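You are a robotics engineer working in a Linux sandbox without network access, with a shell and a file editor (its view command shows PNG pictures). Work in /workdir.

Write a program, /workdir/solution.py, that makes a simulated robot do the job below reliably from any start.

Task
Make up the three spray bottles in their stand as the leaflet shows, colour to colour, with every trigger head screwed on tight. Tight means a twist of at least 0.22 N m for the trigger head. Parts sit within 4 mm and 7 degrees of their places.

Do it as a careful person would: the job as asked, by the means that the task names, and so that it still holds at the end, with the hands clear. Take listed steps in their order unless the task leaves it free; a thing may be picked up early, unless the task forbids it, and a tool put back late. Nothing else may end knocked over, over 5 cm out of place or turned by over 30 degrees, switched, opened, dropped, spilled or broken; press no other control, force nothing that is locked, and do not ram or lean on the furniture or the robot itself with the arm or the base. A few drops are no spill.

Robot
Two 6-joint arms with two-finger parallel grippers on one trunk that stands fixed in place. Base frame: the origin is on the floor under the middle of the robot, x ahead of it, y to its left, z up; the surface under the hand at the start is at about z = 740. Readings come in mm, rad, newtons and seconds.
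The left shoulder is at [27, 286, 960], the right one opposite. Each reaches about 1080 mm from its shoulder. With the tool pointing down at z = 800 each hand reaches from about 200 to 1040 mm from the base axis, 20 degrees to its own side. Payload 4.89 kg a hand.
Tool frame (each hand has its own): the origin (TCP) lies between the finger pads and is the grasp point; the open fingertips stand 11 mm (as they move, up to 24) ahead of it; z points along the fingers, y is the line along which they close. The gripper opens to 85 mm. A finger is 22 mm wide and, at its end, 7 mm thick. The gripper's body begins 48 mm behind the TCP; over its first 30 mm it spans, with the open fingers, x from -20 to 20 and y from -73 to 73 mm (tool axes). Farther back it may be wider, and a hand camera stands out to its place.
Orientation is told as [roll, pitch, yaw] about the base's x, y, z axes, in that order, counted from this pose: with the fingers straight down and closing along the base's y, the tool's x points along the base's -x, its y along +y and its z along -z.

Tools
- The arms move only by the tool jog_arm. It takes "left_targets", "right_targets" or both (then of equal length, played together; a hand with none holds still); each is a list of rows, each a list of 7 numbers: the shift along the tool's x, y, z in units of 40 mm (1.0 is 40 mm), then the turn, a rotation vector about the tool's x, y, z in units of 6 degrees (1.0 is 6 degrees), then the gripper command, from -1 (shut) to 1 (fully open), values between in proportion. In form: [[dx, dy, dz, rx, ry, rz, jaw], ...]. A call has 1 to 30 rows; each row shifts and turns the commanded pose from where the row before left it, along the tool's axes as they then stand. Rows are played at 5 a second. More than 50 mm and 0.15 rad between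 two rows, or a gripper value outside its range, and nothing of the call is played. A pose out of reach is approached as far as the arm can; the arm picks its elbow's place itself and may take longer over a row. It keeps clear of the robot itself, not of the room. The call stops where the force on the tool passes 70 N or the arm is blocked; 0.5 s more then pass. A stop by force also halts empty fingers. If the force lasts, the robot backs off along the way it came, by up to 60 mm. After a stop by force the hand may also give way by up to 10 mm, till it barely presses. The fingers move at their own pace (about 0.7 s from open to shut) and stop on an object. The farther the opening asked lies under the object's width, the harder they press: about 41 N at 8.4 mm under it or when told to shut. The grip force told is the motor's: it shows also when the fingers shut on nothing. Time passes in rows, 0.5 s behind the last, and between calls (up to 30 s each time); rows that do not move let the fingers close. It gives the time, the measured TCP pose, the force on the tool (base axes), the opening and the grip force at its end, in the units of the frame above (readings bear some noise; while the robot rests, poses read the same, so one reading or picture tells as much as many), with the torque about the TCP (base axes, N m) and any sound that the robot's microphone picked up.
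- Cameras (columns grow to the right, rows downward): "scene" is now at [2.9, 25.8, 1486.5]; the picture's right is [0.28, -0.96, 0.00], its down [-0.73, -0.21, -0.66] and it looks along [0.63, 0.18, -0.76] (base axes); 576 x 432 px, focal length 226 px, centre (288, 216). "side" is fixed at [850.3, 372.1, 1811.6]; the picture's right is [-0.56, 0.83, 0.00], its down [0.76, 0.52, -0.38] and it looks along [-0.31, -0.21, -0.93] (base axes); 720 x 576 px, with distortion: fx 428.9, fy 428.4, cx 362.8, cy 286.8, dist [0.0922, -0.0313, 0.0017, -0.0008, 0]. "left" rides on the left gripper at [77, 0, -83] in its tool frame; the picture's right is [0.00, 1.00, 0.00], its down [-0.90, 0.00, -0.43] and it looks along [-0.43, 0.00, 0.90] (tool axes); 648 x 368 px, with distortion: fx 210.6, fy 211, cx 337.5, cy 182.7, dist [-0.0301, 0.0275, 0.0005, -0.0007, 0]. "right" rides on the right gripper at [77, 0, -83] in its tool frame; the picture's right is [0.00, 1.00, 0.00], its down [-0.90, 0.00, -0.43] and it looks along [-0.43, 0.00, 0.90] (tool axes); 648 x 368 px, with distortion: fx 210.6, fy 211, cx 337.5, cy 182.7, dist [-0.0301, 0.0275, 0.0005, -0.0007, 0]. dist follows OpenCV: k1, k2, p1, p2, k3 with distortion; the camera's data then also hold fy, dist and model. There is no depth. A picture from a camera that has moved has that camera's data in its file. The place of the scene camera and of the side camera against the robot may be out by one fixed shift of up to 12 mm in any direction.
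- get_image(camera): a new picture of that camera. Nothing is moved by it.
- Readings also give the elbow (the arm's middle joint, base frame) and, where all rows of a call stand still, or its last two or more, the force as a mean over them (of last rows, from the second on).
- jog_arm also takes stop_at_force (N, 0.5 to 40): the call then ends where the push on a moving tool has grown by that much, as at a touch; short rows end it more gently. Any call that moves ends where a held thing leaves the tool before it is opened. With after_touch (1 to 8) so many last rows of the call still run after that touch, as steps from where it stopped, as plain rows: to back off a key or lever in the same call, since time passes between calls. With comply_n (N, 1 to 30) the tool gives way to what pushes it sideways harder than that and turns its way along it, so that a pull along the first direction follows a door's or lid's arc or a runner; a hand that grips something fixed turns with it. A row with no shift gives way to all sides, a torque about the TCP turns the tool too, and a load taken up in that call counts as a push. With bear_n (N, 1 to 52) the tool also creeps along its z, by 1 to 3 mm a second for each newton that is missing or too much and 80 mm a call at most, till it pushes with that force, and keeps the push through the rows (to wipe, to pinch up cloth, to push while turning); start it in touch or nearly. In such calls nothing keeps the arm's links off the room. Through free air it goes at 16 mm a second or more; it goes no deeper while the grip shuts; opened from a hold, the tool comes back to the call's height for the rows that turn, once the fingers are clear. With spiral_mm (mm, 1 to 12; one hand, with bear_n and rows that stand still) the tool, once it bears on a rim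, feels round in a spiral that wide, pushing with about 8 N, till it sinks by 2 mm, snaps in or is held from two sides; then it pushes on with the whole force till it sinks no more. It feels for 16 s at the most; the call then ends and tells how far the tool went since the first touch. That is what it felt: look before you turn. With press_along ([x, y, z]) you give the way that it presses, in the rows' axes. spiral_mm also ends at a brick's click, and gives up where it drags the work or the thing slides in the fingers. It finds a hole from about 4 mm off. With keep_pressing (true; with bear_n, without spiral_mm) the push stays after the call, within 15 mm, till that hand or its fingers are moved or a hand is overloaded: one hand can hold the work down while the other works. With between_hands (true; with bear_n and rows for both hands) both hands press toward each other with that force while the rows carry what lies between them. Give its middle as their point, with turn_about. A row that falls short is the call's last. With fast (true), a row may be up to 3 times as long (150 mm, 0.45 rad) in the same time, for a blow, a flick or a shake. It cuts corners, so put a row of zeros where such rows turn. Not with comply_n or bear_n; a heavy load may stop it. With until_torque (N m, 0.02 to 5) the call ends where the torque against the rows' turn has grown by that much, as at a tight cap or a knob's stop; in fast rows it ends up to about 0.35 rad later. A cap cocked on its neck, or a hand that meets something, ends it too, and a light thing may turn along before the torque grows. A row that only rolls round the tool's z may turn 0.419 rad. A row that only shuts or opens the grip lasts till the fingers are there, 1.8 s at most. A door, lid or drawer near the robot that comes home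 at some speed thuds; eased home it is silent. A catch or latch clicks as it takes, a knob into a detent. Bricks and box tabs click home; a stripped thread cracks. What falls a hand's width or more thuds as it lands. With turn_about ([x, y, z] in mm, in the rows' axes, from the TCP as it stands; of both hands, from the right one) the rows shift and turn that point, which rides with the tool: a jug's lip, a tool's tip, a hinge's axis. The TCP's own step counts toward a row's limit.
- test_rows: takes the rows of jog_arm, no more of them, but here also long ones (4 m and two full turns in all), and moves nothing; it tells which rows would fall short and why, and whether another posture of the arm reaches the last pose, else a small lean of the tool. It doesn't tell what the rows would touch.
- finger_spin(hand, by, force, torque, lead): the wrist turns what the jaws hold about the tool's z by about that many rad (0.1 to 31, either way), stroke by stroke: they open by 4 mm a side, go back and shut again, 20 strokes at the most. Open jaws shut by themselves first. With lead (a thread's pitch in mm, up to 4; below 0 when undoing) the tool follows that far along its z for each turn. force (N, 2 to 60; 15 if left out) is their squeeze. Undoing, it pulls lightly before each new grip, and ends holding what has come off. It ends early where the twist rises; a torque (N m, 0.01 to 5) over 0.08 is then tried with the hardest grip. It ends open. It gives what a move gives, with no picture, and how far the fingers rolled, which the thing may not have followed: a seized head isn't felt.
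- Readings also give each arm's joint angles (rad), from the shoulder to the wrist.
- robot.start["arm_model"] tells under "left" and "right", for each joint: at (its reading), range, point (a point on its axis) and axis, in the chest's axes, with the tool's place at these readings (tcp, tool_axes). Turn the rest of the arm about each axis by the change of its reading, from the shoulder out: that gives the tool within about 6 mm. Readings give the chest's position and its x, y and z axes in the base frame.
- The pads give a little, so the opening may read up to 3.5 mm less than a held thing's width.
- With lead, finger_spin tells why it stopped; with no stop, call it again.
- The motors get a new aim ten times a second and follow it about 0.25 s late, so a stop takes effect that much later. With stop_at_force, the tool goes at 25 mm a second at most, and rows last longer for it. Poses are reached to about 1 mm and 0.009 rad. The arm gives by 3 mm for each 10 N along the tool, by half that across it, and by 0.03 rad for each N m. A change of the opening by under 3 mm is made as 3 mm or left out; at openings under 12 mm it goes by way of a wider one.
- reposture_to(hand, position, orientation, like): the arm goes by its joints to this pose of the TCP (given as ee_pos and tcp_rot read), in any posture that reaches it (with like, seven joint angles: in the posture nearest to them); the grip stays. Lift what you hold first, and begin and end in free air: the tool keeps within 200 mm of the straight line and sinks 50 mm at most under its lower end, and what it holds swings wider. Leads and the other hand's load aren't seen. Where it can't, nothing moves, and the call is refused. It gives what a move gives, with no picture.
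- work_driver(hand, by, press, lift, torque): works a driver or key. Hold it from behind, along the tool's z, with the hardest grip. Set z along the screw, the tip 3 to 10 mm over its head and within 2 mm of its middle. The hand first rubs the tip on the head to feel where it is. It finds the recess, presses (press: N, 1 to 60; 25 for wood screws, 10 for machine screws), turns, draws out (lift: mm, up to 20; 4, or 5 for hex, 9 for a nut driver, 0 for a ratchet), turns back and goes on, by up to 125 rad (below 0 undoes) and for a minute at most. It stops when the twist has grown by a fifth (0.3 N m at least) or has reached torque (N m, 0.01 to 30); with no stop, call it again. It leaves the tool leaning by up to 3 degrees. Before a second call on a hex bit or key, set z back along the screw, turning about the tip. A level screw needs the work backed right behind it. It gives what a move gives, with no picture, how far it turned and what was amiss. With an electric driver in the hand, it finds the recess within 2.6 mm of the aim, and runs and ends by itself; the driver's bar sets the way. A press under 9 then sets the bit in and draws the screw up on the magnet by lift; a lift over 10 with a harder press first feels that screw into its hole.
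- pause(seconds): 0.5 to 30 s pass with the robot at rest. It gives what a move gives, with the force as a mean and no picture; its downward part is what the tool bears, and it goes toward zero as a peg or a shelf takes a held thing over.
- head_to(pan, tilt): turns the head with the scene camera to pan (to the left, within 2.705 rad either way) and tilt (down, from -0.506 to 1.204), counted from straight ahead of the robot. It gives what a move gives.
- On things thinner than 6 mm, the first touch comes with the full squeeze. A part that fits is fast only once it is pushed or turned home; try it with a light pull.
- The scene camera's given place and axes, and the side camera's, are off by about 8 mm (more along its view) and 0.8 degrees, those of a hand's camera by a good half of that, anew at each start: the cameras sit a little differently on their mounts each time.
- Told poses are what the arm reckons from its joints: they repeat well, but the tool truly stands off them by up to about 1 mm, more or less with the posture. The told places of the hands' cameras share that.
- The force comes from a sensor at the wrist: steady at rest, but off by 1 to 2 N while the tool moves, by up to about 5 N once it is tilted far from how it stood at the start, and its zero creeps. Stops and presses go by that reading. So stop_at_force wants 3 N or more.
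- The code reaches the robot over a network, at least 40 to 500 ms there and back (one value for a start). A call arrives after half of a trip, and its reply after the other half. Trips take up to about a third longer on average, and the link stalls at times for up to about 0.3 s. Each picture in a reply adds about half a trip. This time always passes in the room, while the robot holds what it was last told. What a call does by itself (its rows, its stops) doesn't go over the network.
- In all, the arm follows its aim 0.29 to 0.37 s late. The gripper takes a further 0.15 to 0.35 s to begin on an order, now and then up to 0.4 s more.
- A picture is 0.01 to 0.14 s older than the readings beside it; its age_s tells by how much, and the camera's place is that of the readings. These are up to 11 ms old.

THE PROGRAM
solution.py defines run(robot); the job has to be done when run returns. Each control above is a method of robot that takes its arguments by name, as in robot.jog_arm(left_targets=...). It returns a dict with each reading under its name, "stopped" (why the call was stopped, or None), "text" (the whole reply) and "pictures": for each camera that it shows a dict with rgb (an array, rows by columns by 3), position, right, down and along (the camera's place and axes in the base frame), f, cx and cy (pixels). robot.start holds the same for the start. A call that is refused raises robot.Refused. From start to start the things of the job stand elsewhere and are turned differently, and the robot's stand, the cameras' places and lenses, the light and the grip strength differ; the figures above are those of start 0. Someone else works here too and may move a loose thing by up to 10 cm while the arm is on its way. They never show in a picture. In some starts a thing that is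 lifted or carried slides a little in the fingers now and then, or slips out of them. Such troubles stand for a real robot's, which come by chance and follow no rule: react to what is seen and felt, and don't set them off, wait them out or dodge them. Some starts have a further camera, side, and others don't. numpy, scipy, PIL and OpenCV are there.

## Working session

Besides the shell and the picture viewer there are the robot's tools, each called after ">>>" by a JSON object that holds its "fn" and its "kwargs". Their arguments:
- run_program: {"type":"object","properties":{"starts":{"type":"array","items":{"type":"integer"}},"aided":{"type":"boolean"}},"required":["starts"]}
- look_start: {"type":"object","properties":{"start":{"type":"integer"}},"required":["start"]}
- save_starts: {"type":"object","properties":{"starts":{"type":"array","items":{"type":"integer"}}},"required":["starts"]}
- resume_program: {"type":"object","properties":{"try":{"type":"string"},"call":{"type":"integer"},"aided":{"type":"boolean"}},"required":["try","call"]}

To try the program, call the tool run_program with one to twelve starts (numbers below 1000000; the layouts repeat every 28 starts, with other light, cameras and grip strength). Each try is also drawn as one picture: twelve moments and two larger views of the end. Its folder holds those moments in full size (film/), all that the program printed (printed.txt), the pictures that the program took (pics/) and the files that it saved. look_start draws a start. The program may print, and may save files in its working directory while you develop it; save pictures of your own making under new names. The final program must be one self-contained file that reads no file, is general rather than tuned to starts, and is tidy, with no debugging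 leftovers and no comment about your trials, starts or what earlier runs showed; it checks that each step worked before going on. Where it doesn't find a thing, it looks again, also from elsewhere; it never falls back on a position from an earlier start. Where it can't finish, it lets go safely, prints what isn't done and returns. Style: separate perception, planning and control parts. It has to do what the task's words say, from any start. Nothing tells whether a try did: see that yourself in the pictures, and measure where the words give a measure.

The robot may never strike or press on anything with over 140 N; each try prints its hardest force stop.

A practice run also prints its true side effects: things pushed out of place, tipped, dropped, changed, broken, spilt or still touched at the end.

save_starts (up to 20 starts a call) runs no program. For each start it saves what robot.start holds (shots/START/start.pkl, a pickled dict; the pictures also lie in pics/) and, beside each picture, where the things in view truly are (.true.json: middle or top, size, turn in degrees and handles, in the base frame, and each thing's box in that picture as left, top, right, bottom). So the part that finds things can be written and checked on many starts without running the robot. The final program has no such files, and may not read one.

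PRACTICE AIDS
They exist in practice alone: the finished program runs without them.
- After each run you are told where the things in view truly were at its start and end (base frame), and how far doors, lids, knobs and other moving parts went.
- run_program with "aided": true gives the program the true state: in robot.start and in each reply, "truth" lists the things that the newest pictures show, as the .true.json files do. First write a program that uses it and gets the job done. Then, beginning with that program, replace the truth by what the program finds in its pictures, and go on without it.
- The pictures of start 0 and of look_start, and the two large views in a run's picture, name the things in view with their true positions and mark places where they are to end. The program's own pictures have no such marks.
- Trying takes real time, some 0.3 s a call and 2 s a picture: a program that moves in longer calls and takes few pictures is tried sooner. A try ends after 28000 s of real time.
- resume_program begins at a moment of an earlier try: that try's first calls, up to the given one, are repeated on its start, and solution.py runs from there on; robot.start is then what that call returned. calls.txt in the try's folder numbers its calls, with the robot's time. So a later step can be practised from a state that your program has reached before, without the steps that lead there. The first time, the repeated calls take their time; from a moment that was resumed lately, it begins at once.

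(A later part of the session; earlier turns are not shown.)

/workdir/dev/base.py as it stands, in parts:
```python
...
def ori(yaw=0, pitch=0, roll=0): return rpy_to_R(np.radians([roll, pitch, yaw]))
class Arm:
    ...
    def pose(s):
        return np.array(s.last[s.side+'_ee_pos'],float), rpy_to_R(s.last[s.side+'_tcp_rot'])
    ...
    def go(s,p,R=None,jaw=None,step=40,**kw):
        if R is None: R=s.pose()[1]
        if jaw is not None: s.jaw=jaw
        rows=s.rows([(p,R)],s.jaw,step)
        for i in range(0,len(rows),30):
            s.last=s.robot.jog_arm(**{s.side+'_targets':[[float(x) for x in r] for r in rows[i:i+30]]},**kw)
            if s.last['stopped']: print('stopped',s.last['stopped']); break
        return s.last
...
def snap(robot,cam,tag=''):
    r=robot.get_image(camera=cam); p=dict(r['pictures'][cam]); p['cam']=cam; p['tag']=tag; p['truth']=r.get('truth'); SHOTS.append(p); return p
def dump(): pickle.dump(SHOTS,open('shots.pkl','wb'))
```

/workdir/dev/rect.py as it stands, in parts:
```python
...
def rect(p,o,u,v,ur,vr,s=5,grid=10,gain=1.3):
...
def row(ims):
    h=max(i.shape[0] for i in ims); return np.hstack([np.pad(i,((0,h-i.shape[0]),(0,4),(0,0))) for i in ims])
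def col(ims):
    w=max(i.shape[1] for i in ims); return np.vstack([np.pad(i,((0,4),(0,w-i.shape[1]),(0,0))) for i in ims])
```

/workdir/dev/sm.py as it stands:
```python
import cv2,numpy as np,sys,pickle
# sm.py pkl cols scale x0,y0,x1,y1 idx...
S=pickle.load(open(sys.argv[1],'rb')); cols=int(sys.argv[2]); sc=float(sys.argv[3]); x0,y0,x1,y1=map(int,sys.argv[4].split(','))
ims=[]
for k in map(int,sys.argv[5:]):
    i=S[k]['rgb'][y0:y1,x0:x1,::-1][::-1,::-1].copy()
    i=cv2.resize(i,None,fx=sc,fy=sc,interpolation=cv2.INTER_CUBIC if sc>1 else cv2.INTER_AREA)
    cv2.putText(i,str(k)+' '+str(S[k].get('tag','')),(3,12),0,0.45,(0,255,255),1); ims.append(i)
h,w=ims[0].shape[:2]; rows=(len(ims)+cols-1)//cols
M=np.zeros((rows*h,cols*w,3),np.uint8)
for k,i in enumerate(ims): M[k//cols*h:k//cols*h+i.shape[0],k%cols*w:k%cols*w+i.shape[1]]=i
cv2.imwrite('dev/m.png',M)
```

View /workdir/dev/m.png

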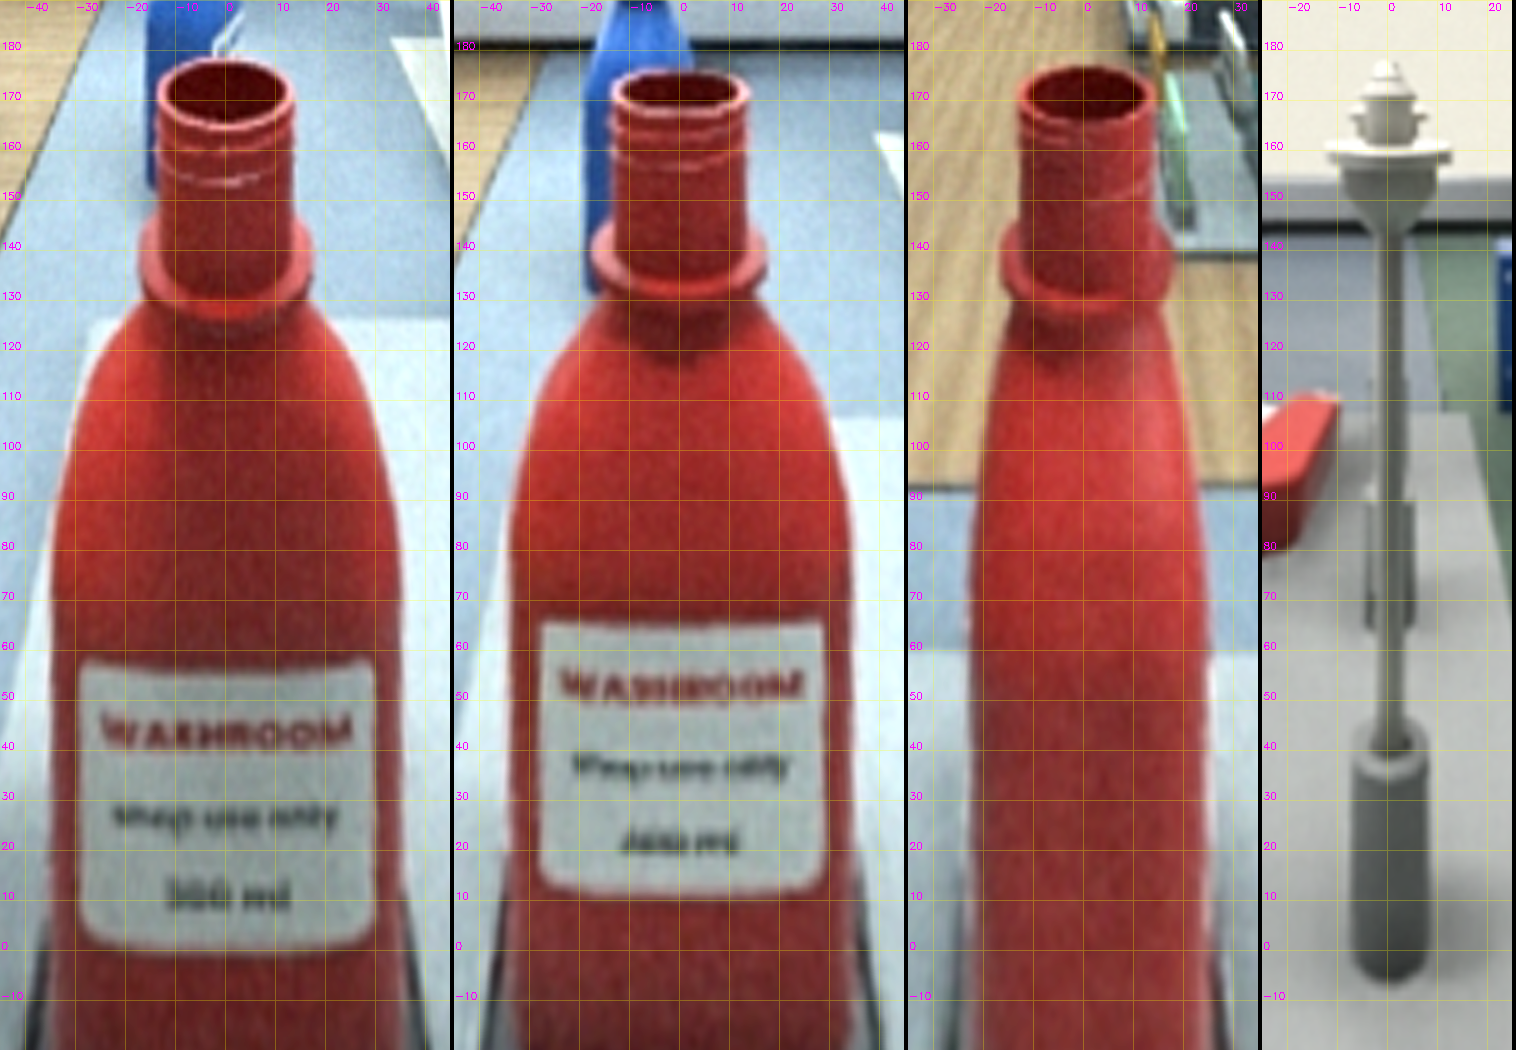

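```bash
cd /workdir; cat > dev/t.py <<'E'
from rect import *
S=pickle.load(open('runs/004_start0/shots.pkl','rb'))
print([t for t in S[11]['truth'] if 'head' in t['name']][:2])
c,s=np.cos(np.radians(55)),np.sin(np.radians(55)); t=np.radians(4)
zh=np.array([c*np.cos(t),s*np.cos(t),-np.sin(t)]); yh=np.array([s,-c,0])
o=np.array([439,121,757])-34*zh
a=rect(S[11],o,yh,zh,(-55,55),(-10,80),6)
b=rect(S[11],o+np.cross(yh,zh)*11,yh,zh,(-55,55),(-10,80),6)
xs=np.array([np.cos(np.radians(-91)),np.sin(np.radians(-91)),0]); ys=np.array([-xs[1],xs[0],0])
o=np.array([604,227,786])+110*xs
d=rect(S[18],o,xs,ys,(-60,60),(-50,50),5,gain=1.8)
e=rect(S[18],o-[0,0,38],xs,ys,(-60,60),(-50,50),5,gain=1.2)
f=rect(S[15],[355,353,751],[0,-1,0],[1,0,0],(-28,28),(-28,28),5)
g=rect(S[19],o-[0,0,46]-27*ys,xs,[0,0,1],(-50,50),(0,55),3,gain=1.8)
cv2.imwrite('dev/m.png',col([row([a,b]),row([d,e,col([f,g])])]))
E
python3 dev/t.py
```

```text
[{'name': 'trigger head', 'centre': [646.0, -136.0, 765.0], 'size': [35.0, 97.0, 68.0], 'yaw': -99.0, 'tilt': 94, 'foot_top_z': [744.0, 785.0]}, {'name': 'trigger head', 'centre': [439.0, 121.0, 757.0], 'size': [35.0, 97.0, 68.0], 'yaw': 55.0, 'tilt': 94, 'foot_top_z': [736.0, 777.0]}]
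```

View /workdir/dev/m.png

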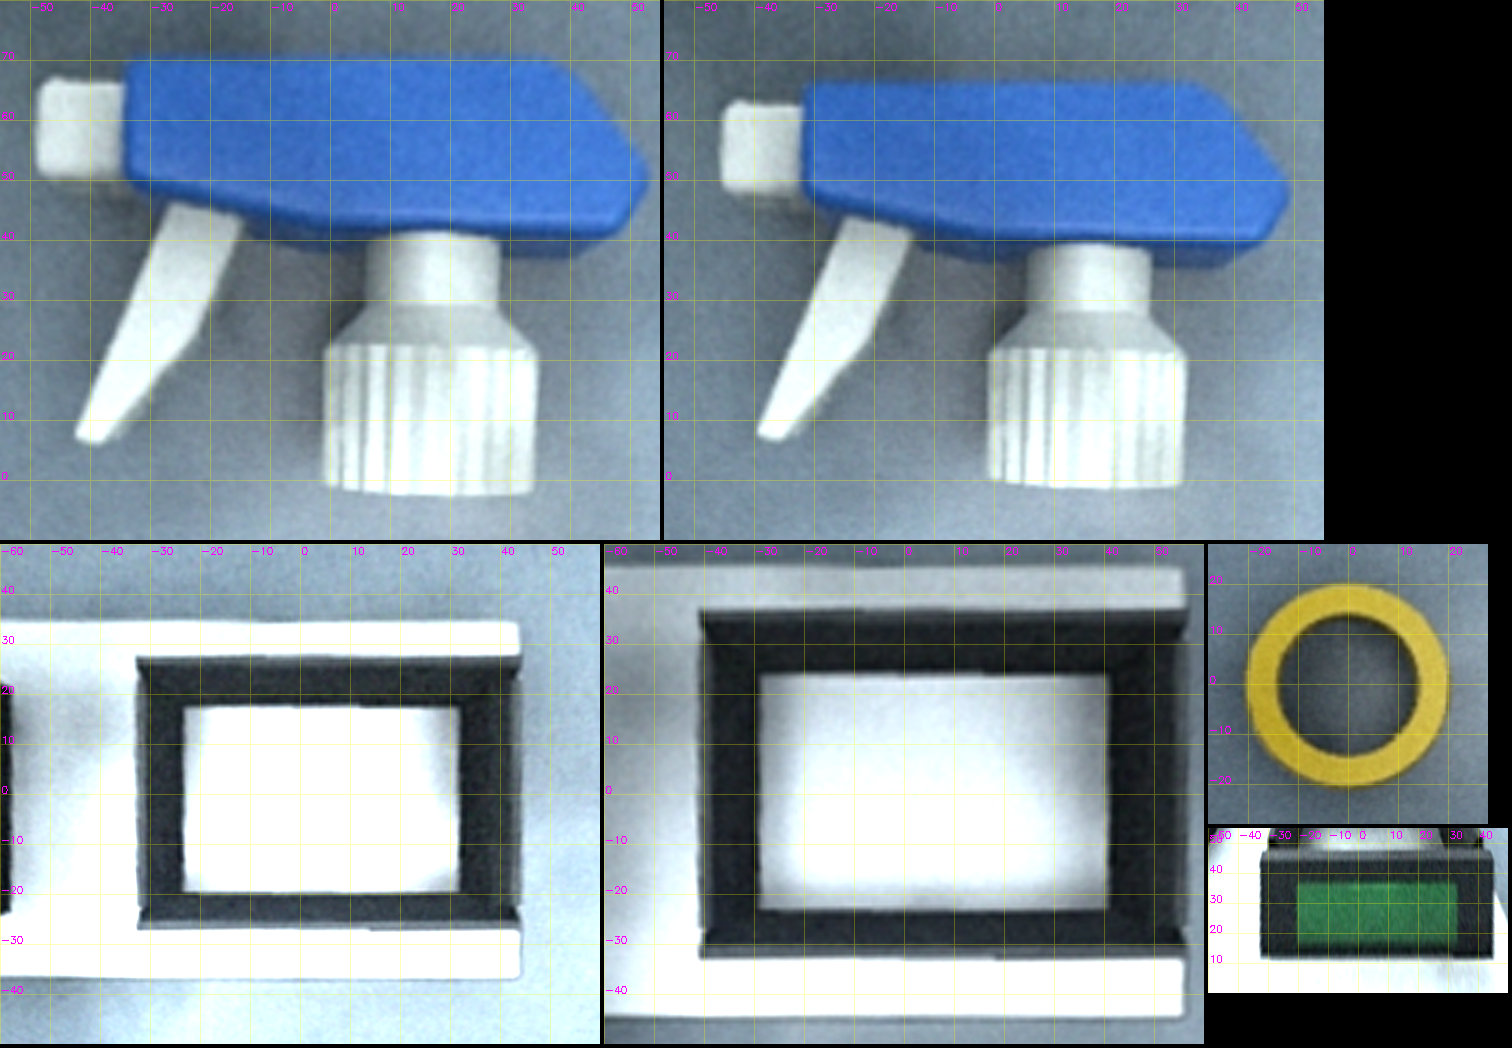

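```bash
cd /workdir; cat >> dev/base.py <<'E'
def J(w): return float(np.clip(w/42.5-1,-1,1))
def tip(w): return 11+np.sqrt(57.15**2-(37-(85-w)/2)**2)-43.6
def rep(a,tag):
    r=a.last;s=a.side
    print(tag,r['t'],r[s+'_ee_pos'],np.round(np.degrees(r[s+'_tcp_rot']),1),'F',r[s+'_ft_force'],'T',r[s+'_ft_torque'],'o',r[s+'_opening'],r[s+'_grasp_force'],r['stopped'] or '',{k:v for k,v in r.items() if not k.startswith(('left','right','chest','head')) and k not in('t','text','stopped','truth','pictures')} or '')
def grip(a,w):
    a.jaw=J(w); a.last=a.robot.jog_arm(**{a.side+'_targets':[[0,0,0,0,0,0,a.jaw]]})
def up(a,z): p,R=a.pose(); a.go([p[0],p[1],z])
def over(a,p,R,z=1050):
    up(a,z); a.go([p[0],p[1],z],R); a.go(p,R)
def tr(robot,cam,name):
    p=snap(robot,cam); return [(t['name'],t['centre'],t['yaw'],t['tilt']) for t in p['truth'] if name in t['name']]
E
cat dev/base.py > solution.py; cat >> solution.py <<'E'
def run(robot):
    L=Arm(robot,'left'); R=Arm(robot,'right')
    R.go([450,-450,1150],ori(0,0)); L.last=R.last
    xs=np.array([np.cos(np.radians(-91)),np.sin(np.radians(-91)),0]); C=np.array([604,227,0.])
    for k,(b,z0,yaw,g) in enumerate([((535,555),748,-90,0),((796,571),740,160,-55),((446,251),740,86,-90)]):
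        d=(-91-yaw+180)%360-180
        g=-d/2
        grip(L,50); over(L,[*b,z0+143+24],ori(g),1100); grip(L,0); rep(L,'grip')
        up(L,1100); rep(L,'lift'); snap(robot,'left','held')
        P=C+(k-1)*115*xs
        L.go([P[0],P[1],1100],ori(g+d)); L.go([P[0],P[1],790+167]); snap(robot,'left','above')
        L.go([P[0],P[1],745+167],stop_at_force=8); rep(L,'in')
        grip(L,50); up(L,1000); print(tr(robot,'left','bottle'))
    for k,c in enumerate([(355,353,740),(369,234,740),(428,620,745)]):
        grip(L,60); over(L,[c[0],c[1],c[2]+40],ori(0),1000); L.go([c[0],c[1],c[2]+15],stop_at_force=4); rep(L,'touch')
        up(L,L.pose()[0][2]+tip(40)-tip(60)+2); grip(L,0); rep(L,'grip'); up(L,1000); print(tr(robot,'left','collar'))
        P=C+(k-1)*115*xs
        L.go([P[0],P[1],1000]); L.go([P[0],P[1],922+35]); snap(robot,'left','above')
        L.go([P[0],P[1],885+22],stop_at_force=6); rep(L,'on'); snap(robot,'left','on')
        grip(L,60); up(L,1000); print(tr(robot,'left','collar'))
    up(L,1100); L.go([500,550,1100]); R.last=L.last
    for k,c in enumerate([(475,-194),(571,-194),(666,-195)]):
        grip(R,45); over(R,[*c,748+152+24],ori(0),1150); grip(R,0); rep(R,'grip'); up(R,1130); rep(R,'lift'); print(tr(robot,'right','tube'))
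        P=C+(k-1)*115*xs
        R.go([P[0],P[1],1130]); snap(robot,'right','above'); R.go([P[0],P[1],990],step=20); R.go([P[0],P[1],930],stop_at_force=6); rep(R,'in'); snap(robot,'right','in')
        grip(R,45); up(R,1020); print(tr(robot,'right','tube'))
    dump()
E
```

```text
(no output)
```

>>> {"fn": "run_program", "kwargs": {"starts": [0], "aided": true}}

```text
start 0: the program ran to its end; ended at 215 s after 141 calls; force stops 0; side effects: spray tube0 broken; spray tube1 broken; spray tube2 broken; picture: runs/005_start0/film.png
truly, at the start (base frame, mm): bottle stand middle [604.0, 227.0, 763.0], turned -91.0 degrees; washroom refill bottle middle [535.0, 555.0, 834.0], turned -90.0 degrees; warning collar middle [428.0, 620.0, 751.0], turned 154.0 degrees; dip tube middle [475.0, -194.0, 835.0], turned -90.0 degrees; glass refill bottle middle [796.0, 571.0, 826.0], turned 160.0 degrees; warning collar middle [369.0, 234.0, 745.0], turned -174.0 degrees; dip tube middle [571.0, -194.0, 835.0], turned -90.0 degrees; counter refill bottle middle [446.0, 251.0, 826.0], turned 86.0 degrees; warning collar middle [355.0, 353.0, 745.0], turned 157.0 degrees; dip tube middle [666.0, -195.0, 835.0], turned -90.0 degrees; trigger head middle [646.0, -136.0, 765.0], turned -99.0 degrees; trigger head middle [439.0, 121.0, 757.0], turned 55.0 degrees; trigger head middle [541.0, -97.0, 782.0], turned 125.0 degrees; cistern block box middle [660.0, -285.0, 781.0], turned -86.0 degrees; spray leaflet middle [849.0, 214.0, 873.0], turned -92.0 degrees; cistern block box middle [750.0, -280.0, 781.0], turned -96.0 degrees
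truly, at the end (base frame, mm): bottle stand middle [604.0, 227.0, 763.0], turned -91.0 degrees; washroom refill bottle middle [607.0, 343.0, 839.0], turned -91.0 degrees; warning collar middle [578.0, 169.0, 771.0], turned -171.0 degrees; dip tube middle [461.0, 284.0, 746.0], turned -65.0 degrees; glass refill bottle middle [605.0, 227.0, 839.0], turned -89.0 degrees; warning collar middle [604.0, 227.0, 899.0], turned -172.0 degrees; dip tube middle [561.0, 179.0, 767.0], turned -75.0 degrees; counter refill bottle middle [602.0, 112.0, 839.0], turned -91.0 degrees; warning collar middle [351.0, 416.0, 745.0], turned 157.0 degrees; dip tube middle [602.0, 110.0, 854.0], turned -88.0 degrees; trigger head middle [646.0, -136.0, 765.0], turned -99.0 degrees; trigger head middle [439.0, 121.0, 757.0], turned 55.0 degrees; trigger head middle [541.0, -97.0, 782.0], turned 125.0 degrees; spray leaflet middle [849.0, 214.0, 873.0], turned -92.0 degrees; bottle board middle [531.0, 524.0, 748.0], turned -93.0 degrees; trigger board middle [571.0, -134.0, 764.0], turned -90.0 degrees
truly, parts that move: yellow display tray left front ear turns from 90 (shut) to 0 (open) degrees: 0 at the start, 0 to 0 on the way, 0 at the end
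0)]
in 165.2 [585.3, 257.7, 1062.5] [ 1.  -0.7 -0.1] F [0.2, -0.3, 0.2] T [0.04, 0.01, 0.02] o 15.6 41.3  
[('dip tube', [461.0, 284.0, 746.0], -65.0, 88), ('dip tube', [571.0, -194.0, 835.0], -90.0, 0), ('dip tube', [666.0, -195.0, 835.0], -90.0, 0)]
grip 178.3 [570.7, -194.5, 924.3] [-0.2 -0.1  0.1] F [0.1, -0.2, 2.1] T [0.02, 0.0, 0.01] o 14.9 41.0  {'heard': 'crack'}
lift 180.3 [571.6, -194.3, 1130.1] [-0.2 -0.1  0.1] F [-0.4, 0.0, -0.1] T [0.01, -0.07, -0.01] o 14.4 40.8  
[('dip tube', [461.0, 284.0, 746.0], -65.0, 88), ('dip tube', [572.0, -194.0, 1040.0], -90.0, 0), ('dip tube', [666.0, -195.0, 835.0], -90.0, 0)]
stopped stopped in row 2 (right hand): the force on the tool changed by as much as was asked; the commanded pose now lies on the row's line, as far along as the tool got
in 188.7 [604.0, 227.5, 952.1] [-0.8 -0.2  0.1] F [0.1, -1.6, 0.5] T [0.03, 0.01, 0.01] o 16.1 41.1 stopped in row 2 (right hand): the force on the tool changed by as much as was asked; the commanded pose now lies on the row's line, as far along as the tool got {'stopped in row 2 (right hand)': "the force on the tool changed by as much as was asked; the commanded pose now lies on the row's line, as far along as the tool got"}
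[('dip tube', [461.0, 284.0, 746.0], -65.0, 88), ('dip tube', [561.0, 179.0, 767.0], -75.0, 102), ('dip tube', [666.0, -195.0, 835.0], -90.0, 0)]
grip 201.6 [666.3, -194.8, 924.0] [-0.1  0.1  0.2] F [-0.1, -0.1, 1.7] T [0.05, -0.05, 0.02] o 17.3 40.6  {'heard': 'crack'}
lift 203.6 [666.1, -195.4, 1128.9] [-0.1  0.2  0.2] F [-0.3, -0.3, -0.3] T [0.07, -0.04, -0.01] o 17.3 40.7  
[('dip tube', [461.0, 284.0, 746.0], -65.0, 88), ('dip tube', [561.0, 179.0, 767.0], -75.0, 102), ('dip tube', [666.0, -196.0, 1040.0], -90.0, 0)]
stopped stopped in row 2 (right hand): the force on the tool changed by as much as was asked; the commanded pose now lies on the row's line, as far along as the tool got
in 211.5 [602.6, 111.8, 949.0] [0.  0.1 0.2] F [0.2, -0.4, -0.2] T [0.08, 0.02, 0.01] o 17.3 40.4 stopped in row 2 (right hand): the force on the tool changed by as much as was asked; the commanded pose now lies on the row's line, as far along as the tool got {'stopped in row 2 (right hand)': "the force on the tool changed by as much as was asked; the commanded pose now lies on the row's line, as far along as the tool got"}
[('dip tube', [461.0, 284.0, 746.0], -65.0, 88), ('dip tube', [561.0, 179.0, 767.0], -75.0, 102), ('dip tube', [602.0, 110.0, 854.0], -88.0, 0)]
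```

```bash
cd /workdir; cut -c1-330 runs/005_start0/printed.txt | sed 's/the force on the tool changed by.*got/FORCE/' | head -40; python3 dev/sm.py runs/005_start0/shots.pkl 6 0.9 190,90,480,368 0 1 2 3 4 5 6 7 8 9 10 11 12 13 14 15 16 17 18 19 20 21 22 23 24 25 26 27 28 29
```

```text
grip 11.4 [534.0, 554.9, 915.6] [0.  0.1 0.6] F [0.3, -0.1, 1.1] T [0.02, 0.02, 0.0] o 24.7 40.3  
lift 13.2 [534.3, 554.5, 1099.7] [0.  0.1 0.6] F [0.3, 0.1, -0.4] T [-0.02, 0.03, 0.0] o 24.7 41.1  
stopped stopped in row 2 (left hand): FORCE
in 20.0 [606.2, 342.5, 920.4] [ 0.   0.1 -0.8] F [0.1, -0.3, 1.7] T [0.08, -0.03, 0.01] o 24.7 41.0 stopped in row 2 (left hand): FORCE {'stopped in row 2 (left hand)': "the force on the tool changed by as
[('bottle stand', [604.0, 227.0, 763.0], -91.0, 0), ('washroom refill bottle', [607.0, 343.0, 839.0], -91.0, 0), ('glass refill bottle', [796.0, 571.0, 826.0], 160.0, 0), ('counter refill bottle', [446.0, 251.0, 826.0], 86.0, 0), ('bottle board', [535.0, 510.0, 748.0], -90.0, 0)]
grip 31.6 [796.4, 572.2, 907.0] [  0.1   0.  -54.3] F [0.2, 0.1, 1.2] T [0.02, 0.03, -0.01] o 24.7 40.8  
lift 33.4 [796.1, 571.3, 1100.0] [  0.    0.  -54.3] F [0.4, 0.1, -0.8] T [0.01, 0.03, -0.02] o 24.7 41.1  
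stopped stopped in row 2 (left hand): FORCE
in 41.9 [603.8, 226.8, 919.9] [ 0.  -0.3 54.5] F [0.7, 0.3, 1.9] T [-0.01, 0.03, 0.01] o 24.7 40.7 stopped in row 2 (left hand): FORCE {'stopped in row 2 (left hand)': "the force on the tool changed by as 
[('bottle stand', [604.0, 227.0, 763.0], -91.0, 0), ('washroom refill bottle', [607.0, 343.0, 839.0], -91.0, 0), ('glass refill bottle', [604.0, 228.0, 839.0], -91.0, 0), ('counter refill bottle', [446.0, 251.0, 826.0], 86.0, 0), ('bottle board', [535.0, 510.0, 748.0], -90.0, 0)]
grip 52.3 [444.9, 250.7, 907.6] [ 0.1 -0.1 88.5] F [0.7, -0.2, 1.1] T [0.03, 0.09, 0.0] o 24.7 40.9  
lift 54.0 [445.0, 251.3, 1099.8] [ 0.1 -0.1 88.5] F [0.6, -0.5, -0.6] T [0.07, 0.08, 0.0] o 24.7 40.6  
stopped stopped in row 2 (left hand): FORCE
in 64.3 [602.2, 111.1, 920.4] [  0.   -0.2 -88.8] F [0.1, -0.1, 1.4] T [0.02, 0.03, 0.02] o 24.7 40.9 stopped in row 2 (left hand): FORCE {'stopped in row 2 (left hand)': "the force on the tool changed by 
[('bottle stand', [604.0, 227.0, 763.0], -91.0, 0), ('washroom refill bottle', [607.0, 343.0, 839.0], -91.0, 0), ('glass refill bottle', [604.0, 228.0, 839.0], -91.0, 0), ('counter refill bottle', [602.0, 112.0, 839.0], -92.0, 0)]
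stopped stopped in row 1 (left hand): FORCE
touch 76.7 [354.4, 353.2, 759.0] [0.1 0.  0.1] F [0.1, 0.6, 2.2] T [-0.06, 0.0, 0.0] o 59.5 0.2 stopped in row 1 (left hand): FORCE {'stopped in row 1 (left hand)': "the force on the tool changed by as muc
grip 79.4 [354.5, 353.1, 764.0] [0.2 0.  0.1] F [0.6, -0.2, -0.3] T [0.03, 0.07, 0.0] o 0.0 32.3  
[('warning collar', [428.0, 620.0, 751.0], 154.0, 15), ('warning collar', [369.0, 234.0, 745.0], -174.0, 0), ('warning collar', [351.0, 416.0, 745.0], 157.0, 0)]
stopped stopped in row 1 (left hand): FORCE
on 87.5 [605.3, 341.6, 948.0] [0.2 0.  0.1] F [0.2, 0.0, 0.0] T [0.0, 0.02, 0.01] o 0.0 32.3 stopped in row 1 (left hand): FORCE {'stopped in row 1 (left hand)': "the force on the tool changed by as much a
[('warning collar', [428.0, 620.0, 751.0], 154.0, 15), ('warning collar', [369.0, 234.0, 745.0], -174.0, 0), ('warning collar', [351.0, 416.0, 745.0], 157.0, 0)]
stopped stopped in row 1 (left hand): FORCE
touch 100.0 [368.8, 234.5, 759.0] [0.  0.1 0.2] F [0.6, -0.5, 0.9] T [0.04, 0.01, -0.02] o 59.5 0.0 stopped in row 1 (left hand): FORCE {'stopped in row 1 (left hand)': "the force on the tool changed by as
grip 103.2 [369.0, 234.4, 764.0] [0.  0.1 0.2] F [0.2, 0.0, -0.4] T [-0.02, 0.01, 0.0] o 43.2 41.0  
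[('warning collar', [428.0, 620.0, 751.0], 154.0, 15), ('warning collar', [370.0, 234.0, 981.0], -174.0, 0), ('warning collar', [351.0, 416.0, 745.0], 157.0, 0)]
stopped stopped in row 2 (left hand): FORCE
on 111.4 [603.9, 227.2, 917.2] [0.1 0.4 0.2] F [0.8, 0.2, -0.4] T [-0.04, 0.1, -0.01] o 43.2 40.5 stopped in row 2 (left hand): FORCE {'stopped in row 2 (left hand)': "the force on the tool changed by as m
[('warning collar', [428.0, 620.0, 751.0], 154.0, 15), ('warning collar', [604.0, 228.0, 899.0], -174.0, 0), ('warning collar', [351.0, 416.0, 745.0], 157.0, 0)]
stopped stopped in row 1 (left hand): FORCE
touch 123.5 [428.3, 620.2, 766.8] [ 0.  -0.1  0.1] F [0.2, 0.2, 2.3] T [-0.05, 0.05, -0.01] o 60.0 0.1 stopped in row 1 (left hand): FORCE {'stopped in row 1 (left hand)': "the force on the tool changed by
grip 130.2 [428.7, 617.4, 778.8] [-0.3 -0.5 -1.1] F [0.4, -10.0, 18.8] T [-0.41, -0.12, -0.58] o 12.0 40.3  
[('warning collar', [429.0, 632.0, 974.0], 142.0, 19), ('warning collar', [604.0, 228.0, 899.0], -174.0, 0), ('warning collar', [351.0, 416.0, 745.0], 157.0, 0)]
stopped stopped in row 1 (left hand): FORCE
on 138.6 [601.9, 111.6, 954.1] [ 0.3 -0.1  0. ] F [0.1, 0.1, 1.1] T [-0.04, 0.01, -0.01] o 10.1 40.6 stopped in row 1 (left hand): FORCE {'stopped in row 1 (left hand)': "the force on the tool changed by a
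[('warning collar', [578.0, 169.0, 771.0], -171.0, 134), ('warning collar', [604.0, 228.0, 899.0], -174.0, 0), ('warning collar', [351.0, 416.0, 745.0], 157.0, 0)]
grip 155.3 [475.7, -193.0, 923.9] [0.4 0.  0. ] F [0.1, -0.6, 1.9] T [0.09, 0.0, 0.02] o 15.6 40.8  {'heard': 'crack'}
lift 157.3 [475.1, -193.2, 1129.7] [0.4 0.1 0. ] F [0.0, 0.0, -0.4] T [0.0, -0.01, 0.0] o 15.6 40.3  
[('dip tube', [475.0, -193.0, 1040.0], -90.0, 0), ('dip tube', [571.0, -194.0, 835.0], -90.0, 0), ('dip tube', [666.0, -195.0, 835.0], -90.0, 0)]
in 165.2 [585.3, 257.7, 1062.5] [ 1.  -0.7 -0.1] F [0.2, -0.3, 0.2] T [0.04, 0.01, 0.02] o 15.6 41.3  
```

View /workdir/dev/m.png

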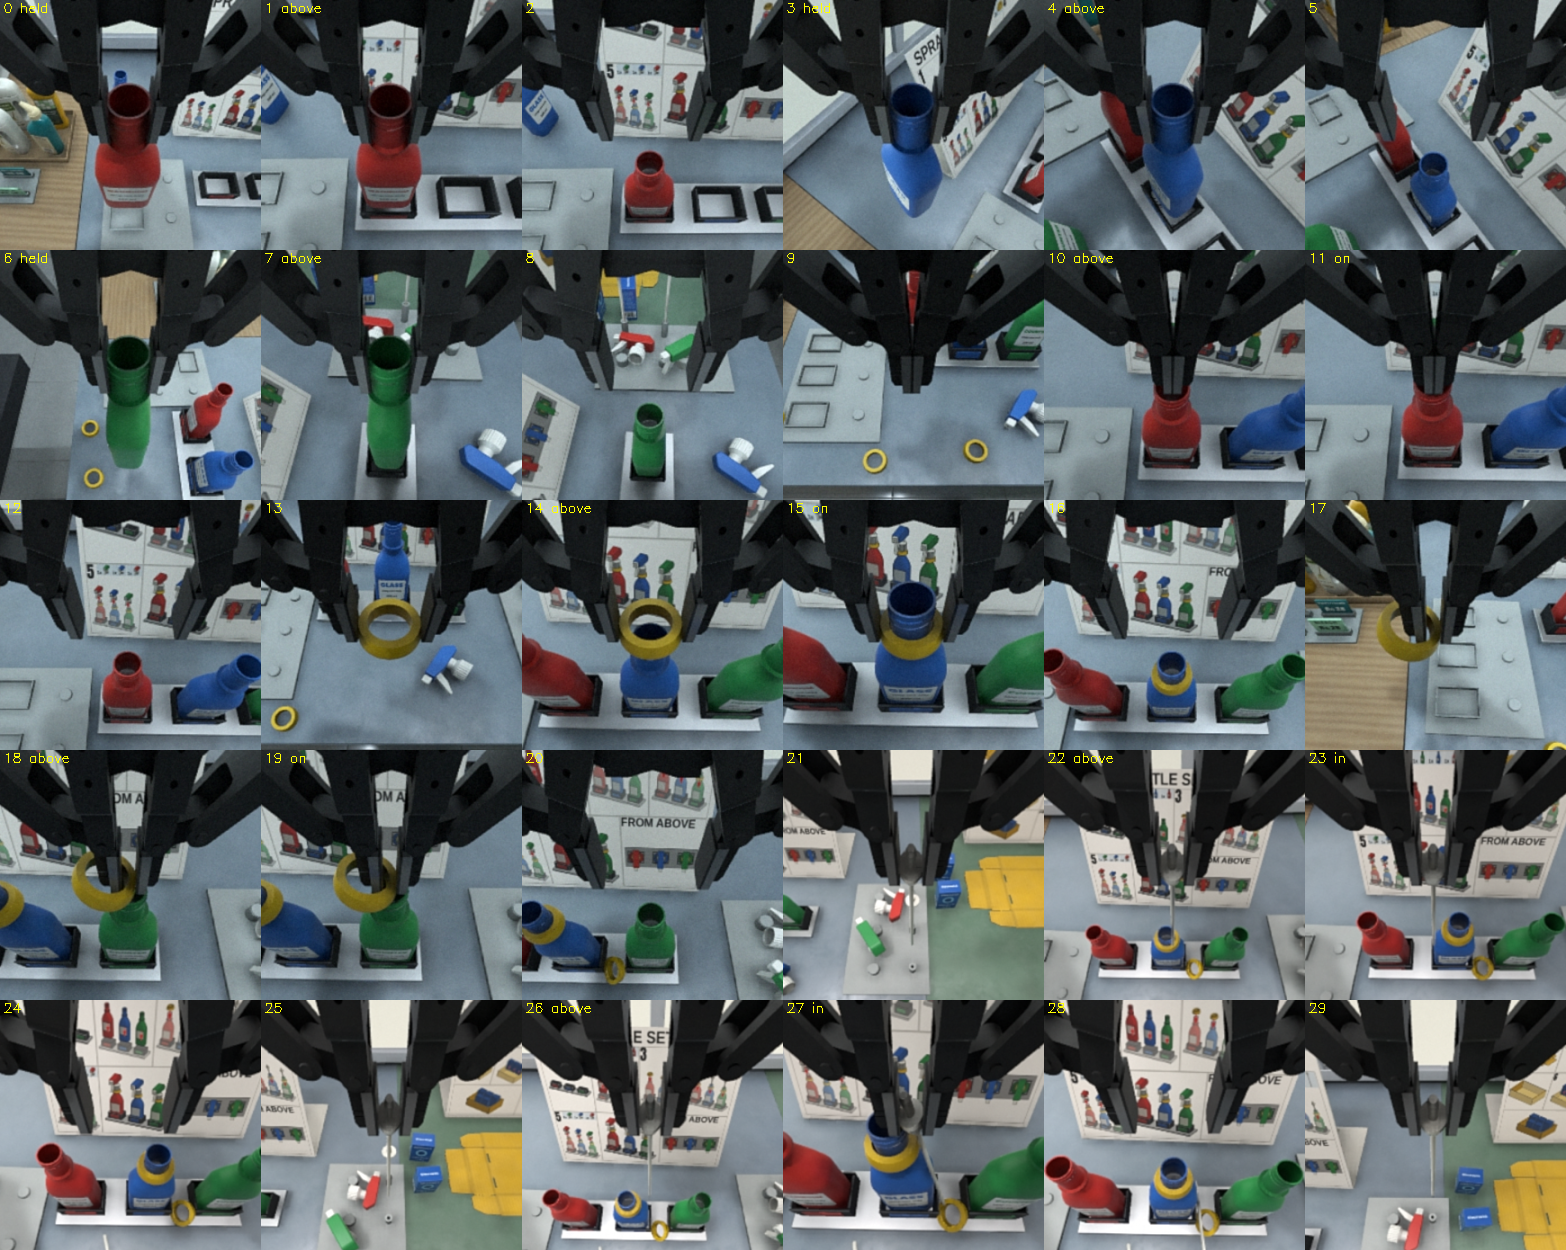

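```bash
cd /workdir; sed -i "s/if not k.startswith(('left','right','chest','head'))/if not k.startswith(('left','right','chest','head ','head,','stopped'))/; s/r\['stopped'\] or ''/(r['stopped'] or '')[:70]/; s/print('stopped',s.last\['stopped'\]); break/break/" dev/base.py
cat dev/base.py > solution.py; cat >> solution.py <<'E'
def run(robot):
    L=Arm(robot,'left'); R=Arm(robot,'right')
    L.go([450,650,1150],ori(0,0)); R.last=L.last
    for k,(c,z,ws) in enumerate([((475,-194),748+150+24,[28,26,25,24,23,22,21,20,19,18,17,16]),((571,-195),748+163+24,[16,14,13,12,11,10,9,8,7,5]),((666,-195),748+163+24,[0])]):
        grip(R,35); over(R,[*c,z],ori(0),1000)
        for w in ws:
            grip(R,w); rep(R,'grip%g'%w); 
            if 'heard' in R.last: break
            grip(R,w+8)
        grip(R,40); up(R,1000); print(tr(robot,'right','tube'))
    dump()
E
```

```text
(no output)
```

>>> {"fn": "run_program", "kwargs": {"starts": [0], "aided": true}}

```text
start 0: the program ran to its end; ended at 92 s after 68 calls; force stops 0; side effects: none; picture: runs/006_start0/film.png
truly, at the start (base frame, mm): bottle stand middle [604.0, 227.0, 763.0], turned -91.0 degrees; washroom refill bottle middle [535.0, 555.0, 834.0], turned -90.0 degrees; warning collar middle [428.0, 620.0, 751.0], turned 154.0 degrees; dip tube middle [475.0, -194.0, 835.0], turned -90.0 degrees; glass refill bottle middle [796.0, 571.0, 826.0], turned 160.0 degrees; warning collar middle [369.0, 234.0, 745.0], turned -174.0 degrees; dip tube middle [571.0, -194.0, 835.0], turned -90.0 degrees; counter refill bottle middle [446.0, 251.0, 826.0], turned 86.0 degrees; warning collar middle [355.0, 353.0, 745.0], turned 157.0 degrees; dip tube middle [666.0, -195.0, 835.0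], turned -90.0 degrees; trigger head middle [646.0, -136.0, 765.0], turned -99.0 degrees; trigger head middle [439.0, 121.0, 757.0], turned 55.0 degrees; trigger head middle [541.0, -97.0, 782.0], turned 125.0 degrees; cistern block box middle [660.0, -285.0, 781.0], turned -86.0 degrees; spray leaflet middle [849.0, 214.0, 873.0], turned -92.0 degrees; cistern block box middle [750.0, -280.0, 781.0], turned -96.0 degrees
truly, at the end (base frame, mm): bottle stand middle [604.0, 227.0, 763.0], turned -91.0 degrees; washroom refill bottle middle [535.0, 555.0, 834.0], turned -90.0 degrees; warning collar middle [428.0, 620.0, 751.0], turned 154.0 degrees; dip tube middle [478.0, -194.0, 835.0], turned -90.0 degrees; glass refill bottle middle [796.0, 571.0, 826.0], turned 160.0 degrees; warning collar middle [369.0, 234.0, 745.0], turned -174.0 degrees; dip tube middle [568.0, -194.0, 835.0], turned -90.0 degrees; counter refill bottle middle [446.0, 251.0, 826.0], turned 86.0 degrees; warning collar middle [355.0, 353.0, 745.0], turned 157.0 degrees; dip tube middle [666.0, -193.0, 835.0], turned -90.0 degrees; trigger head middle [645.0, -136.0, 765.0], turned -99.0 degrees; trigger head middle [439.0, 121.0, 757.0], turned 55.0 degrees; trigger head middle [541.0, -97.0, 782.0], turned 125.0 degrees; cistern block box middle [660.0, -285.0, 781.0], turned -86.0 degrees; cistern block box middle [750.0, -280.0, 781.0], turned -96.0 degrees; trigger board middle [571.0, -134.0, 764.0], turned -90.0 degrees
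 922.4] [0.1 0.  0.2] F [-0.3, -0.1, 0.5] T [0.01, -0.04, 0.03] o 25.2 1.9  
grip23 21.5 [475.3, -193.8, 922.4] [0.1 0.  0.2] F [-0.5, -0.2, 0.5] T [0.0, -0.09, 0.02] o 24.7 5.4  
grip22 24.1 [475.3, -193.8, 922.5] [0.1 0.  0.2] F [-0.2, -0.1, 0.5] T [-0.01, -0.05, 0.02] o 24.5 7.1  
grip21 26.6 [475.3, -193.8, 922.6] [0.1 0.  0.2] F [-0.3, -0.2, 1.0] T [0.02, -0.05, 0.02] o 24.5 10.2  
grip20 29.3 [475.3, -193.8, 922.8] [0.1 0.  0.2] F [0.0, 0.1, 0.5] T [-0.01, -0.01, 0.03] o 24.0 14.5  
grip19 32.1 [475.4, -193.9, 921.8] [0.  0.  0.2] F [-0.3, 0.0, 0.7] T [0.0, -0.05, 0.02] o 24.0 16.0  
grip18 35.2 [475.4, -193.9, 922.0] [0.  0.  0.2] F [-0.2, -0.3, 0.7] T [0.04, -0.01, 0.04] o 23.5 18.3  
grip17 38.2 [475.5, -194.1, 922.2] [ 0.  -0.1  0.2] F [-0.3, -0.3, 0.5] T [0.05, -0.06, 0.03] o 22.3 21.1  
grip16 41.4 [475.5, -194.1, 922.4] [0.1 0.  0.2] F [0.1, -0.1, 0.1] T [0.01, -0.01, 0.02] o 22.1 22.7  
[('dip tube', [478.0, -194.0, 835.0], -90.0, 2), ('dip tube', [571.0, -194.0, 835.0], -90.0, 0), ('dip tube', [666.0, -195.0, 835.0], -90.0, 0)]
grip16 52.2 [569.9, -194.8, 935.0] [ 0.1 -0.1  0.1] F [0.1, -0.1, 0.0] T [0.03, -0.01, 0.01] o 15.6 0.1  
grip14 55.0 [569.9, -194.8, 935.0] [ 0.1 -0.1  0.1] F [0.4, -0.2, 0.3] T [0.05, 0.05, 0.01] o 13.7 0.0  
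grip13 57.7 [569.9, -194.8, 935.0] [ 0.1 -0.1  0.1] F [0.3, -0.2, 0.6] T [0.06, 0.02, 0.02] o 12.7 0.0  
grip12 60.5 [569.9, -194.8, 935.0] [ 0.1 -0.1  0.1] F [0.0, -0.2, 0.4] T [0.05, -0.02, 0.01] o 11.5 0.0  
grip11 63.0 [569.9, -194.8, 935.0] [ 0.1 -0.1  0.1] F [0.2, -0.1, 0.2] T [0.04, 0.03, 0.01] o 10.8 0.1  
grip10 65.7 [569.9, -194.8, 935.0] [ 0.1 -0.1  0.1] F [0.1, -0.2, 0.5] T [0.06, 0.0, 0.02] o 10.1 1.2  
grip9 68.5 [569.9, -194.8, 935.0] [ 0.1 -0.1  0.1] F [0.3, -0.2, 0.4] T [0.05, 0.03, 0.01] o 10.1 1.2  
grip8 71.2 [569.9, -194.8, 935.0] [ 0.1 -0.1  0.1] F [0.2, 0.1, 0.7] T [0.0, 0.03, 0.01] o 10.1 6.3  
grip7 73.9 [569.9, -194.8, 935.0] [ 0.1 -0.1  0.1] F [0.2, 0.1, 0.2] T [0.02, 0.02, 0.02] o 10.1 9.9  
grip5 76.9 [569.9, -194.7, 935.0] [ 0.2 -0.1  0.1] F [-0.1, 0.1, -0.1] T [0.02, -0.01, 0.02] o 10.1 18.6  
[('dip tube', [478.0, -194.0, 835.0], -90.0, 2), ('dip tube', [568.0, -194.0, 835.0], -90.0, 2), ('dip tube', [666.0, -195.0, 835.0], -90.0, 0)]
grip0 87.4 [665.7, -194.3, 935.4] [0.1 0.1 0.2] F [-0.1, 0.0, -0.5] T [0.02, -0.03, 0.02] o 10.1 41.3  
[('dip tube', [478.0, -194.0, 835.0], -90.0, 2), ('dip tube', [568.0, -194.0, 835.0], -90.0, 2), ('dip tube', [666.0, -193.0, 835.0], -90.0, 1)]
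```

```bash
cd /workdir; cat dev/base.py > solution.py; cat >> solution.py <<'E'
def near(robot,cam,name,c):
    T=tr(robot,cam,name); return min(T,key=lambda t:np.hypot(t[1][0]-c[0],t[1][1]-c[1]))
def run(robot):
    L=Arm(robot,'left'); R=Arm(robot,'right')
    R.go([450,-450,1150],ori(0,0)); L.last=R.last
    xs=np.array([np.cos(np.radians(-91)),np.sin(np.radians(-91)),0]); C=np.array([604,227,0.])
    for k,(b,z0,yaw,g) in enumerate([((535,555),748,-90,0),((796,571),740,160,-55),((446,251),740,86,-90)]):
        d=(-91-yaw+180)%360-180
        g=-d/2
        grip(L,50); over(L,[*b,z0+143+24],ori(g),1100); grip(L,0)
        up(L,1100)
        P=C+(k-1)*115*xs
        L.go([P[0],P[1],1100],ori(g+d)); L.go([P[0],P[1],790+167])
        L.go([P[0],P[1],745+167],stop_at_force=8); rep(L,'in')
        grip(L,50); up(L,1000)
    for k,c in enumerate([(355,353,740),(369,234,740),(428,620,743)]):
        grip(L,60); over(L,[c[0],c[1],c[2]+100],ori(90),1000); t=near(robot,'left','collar',c); print(t); 
        L.go([*t[1][:2],c[2]+60]);L.go([*t[1][:2],c[2]+25])
        grip(L,0); rep(L,'grip'); up(L,1000); print(near(robot,'left','collar',c))
        P=C+(k-1)*115*xs
        L.go([P[0],P[1],1000],ori(0)); L.go([P[0],P[1],922+35]); 
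        L.go([P[0],P[1],885+22],stop_at_force=6); rep(L,'on'); 
        grip(L,60); up(L,1000); print(near(robot,'left','collar',P))
    up(L,1100); L.go([350,750,1100]); R.last=L.last
    for k,c in enumerate([(475,-194),(571,-194),(666,-195)]):
        grip(R,30); over(R,[*c,748+163+24],ori(0),1150); grip(R,5); rep(R,'grip'); up(R,1130); rep(R,'lift'); print(near(robot,'right','tube',c))
        P=C+(k-1)*115*xs
        R.go([P[0],P[1],1130]); snap(robot,'right','above'); R.go([P[0],P[1],990],step=20); R.go([P[0],P[1],930],stop_at_force=6); rep(R,'in'); snap(robot,'right','in')
        grip(R,30); up(R,1020); print(near(robot,'right','tube',P))
    grip(R,45); over(R,[527.3,-106.6,748+58],ori(35),1050); grip(R,0); rep(R,'grip'); up(R,1050); print(near(robot,'right','head',(541,-97)))
    P=C+115*xs
    R.go([P[0],P[1],1050],ori(0)); R.go([P[0],P[1],1050],ori(150)); R.go([P[0],P[1],945+58]); snap(robot,'right','above')
    R.go([P[0],P[1],900+58],stop_at_force=6); rep(R,'on'); print(near(robot,'right','head',P))
    for i in range(10):
        R.last=robot.jog_arm(right_targets=[[0,0,0,0,0,2.5,R.jaw]]*2,bear_n=6,until_torque=0.15); rep(R,'turn')
        if R.last['stopped']: break
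    print(near(robot,'right','head',P))
    dump()
E
```

```text
(no output)
```

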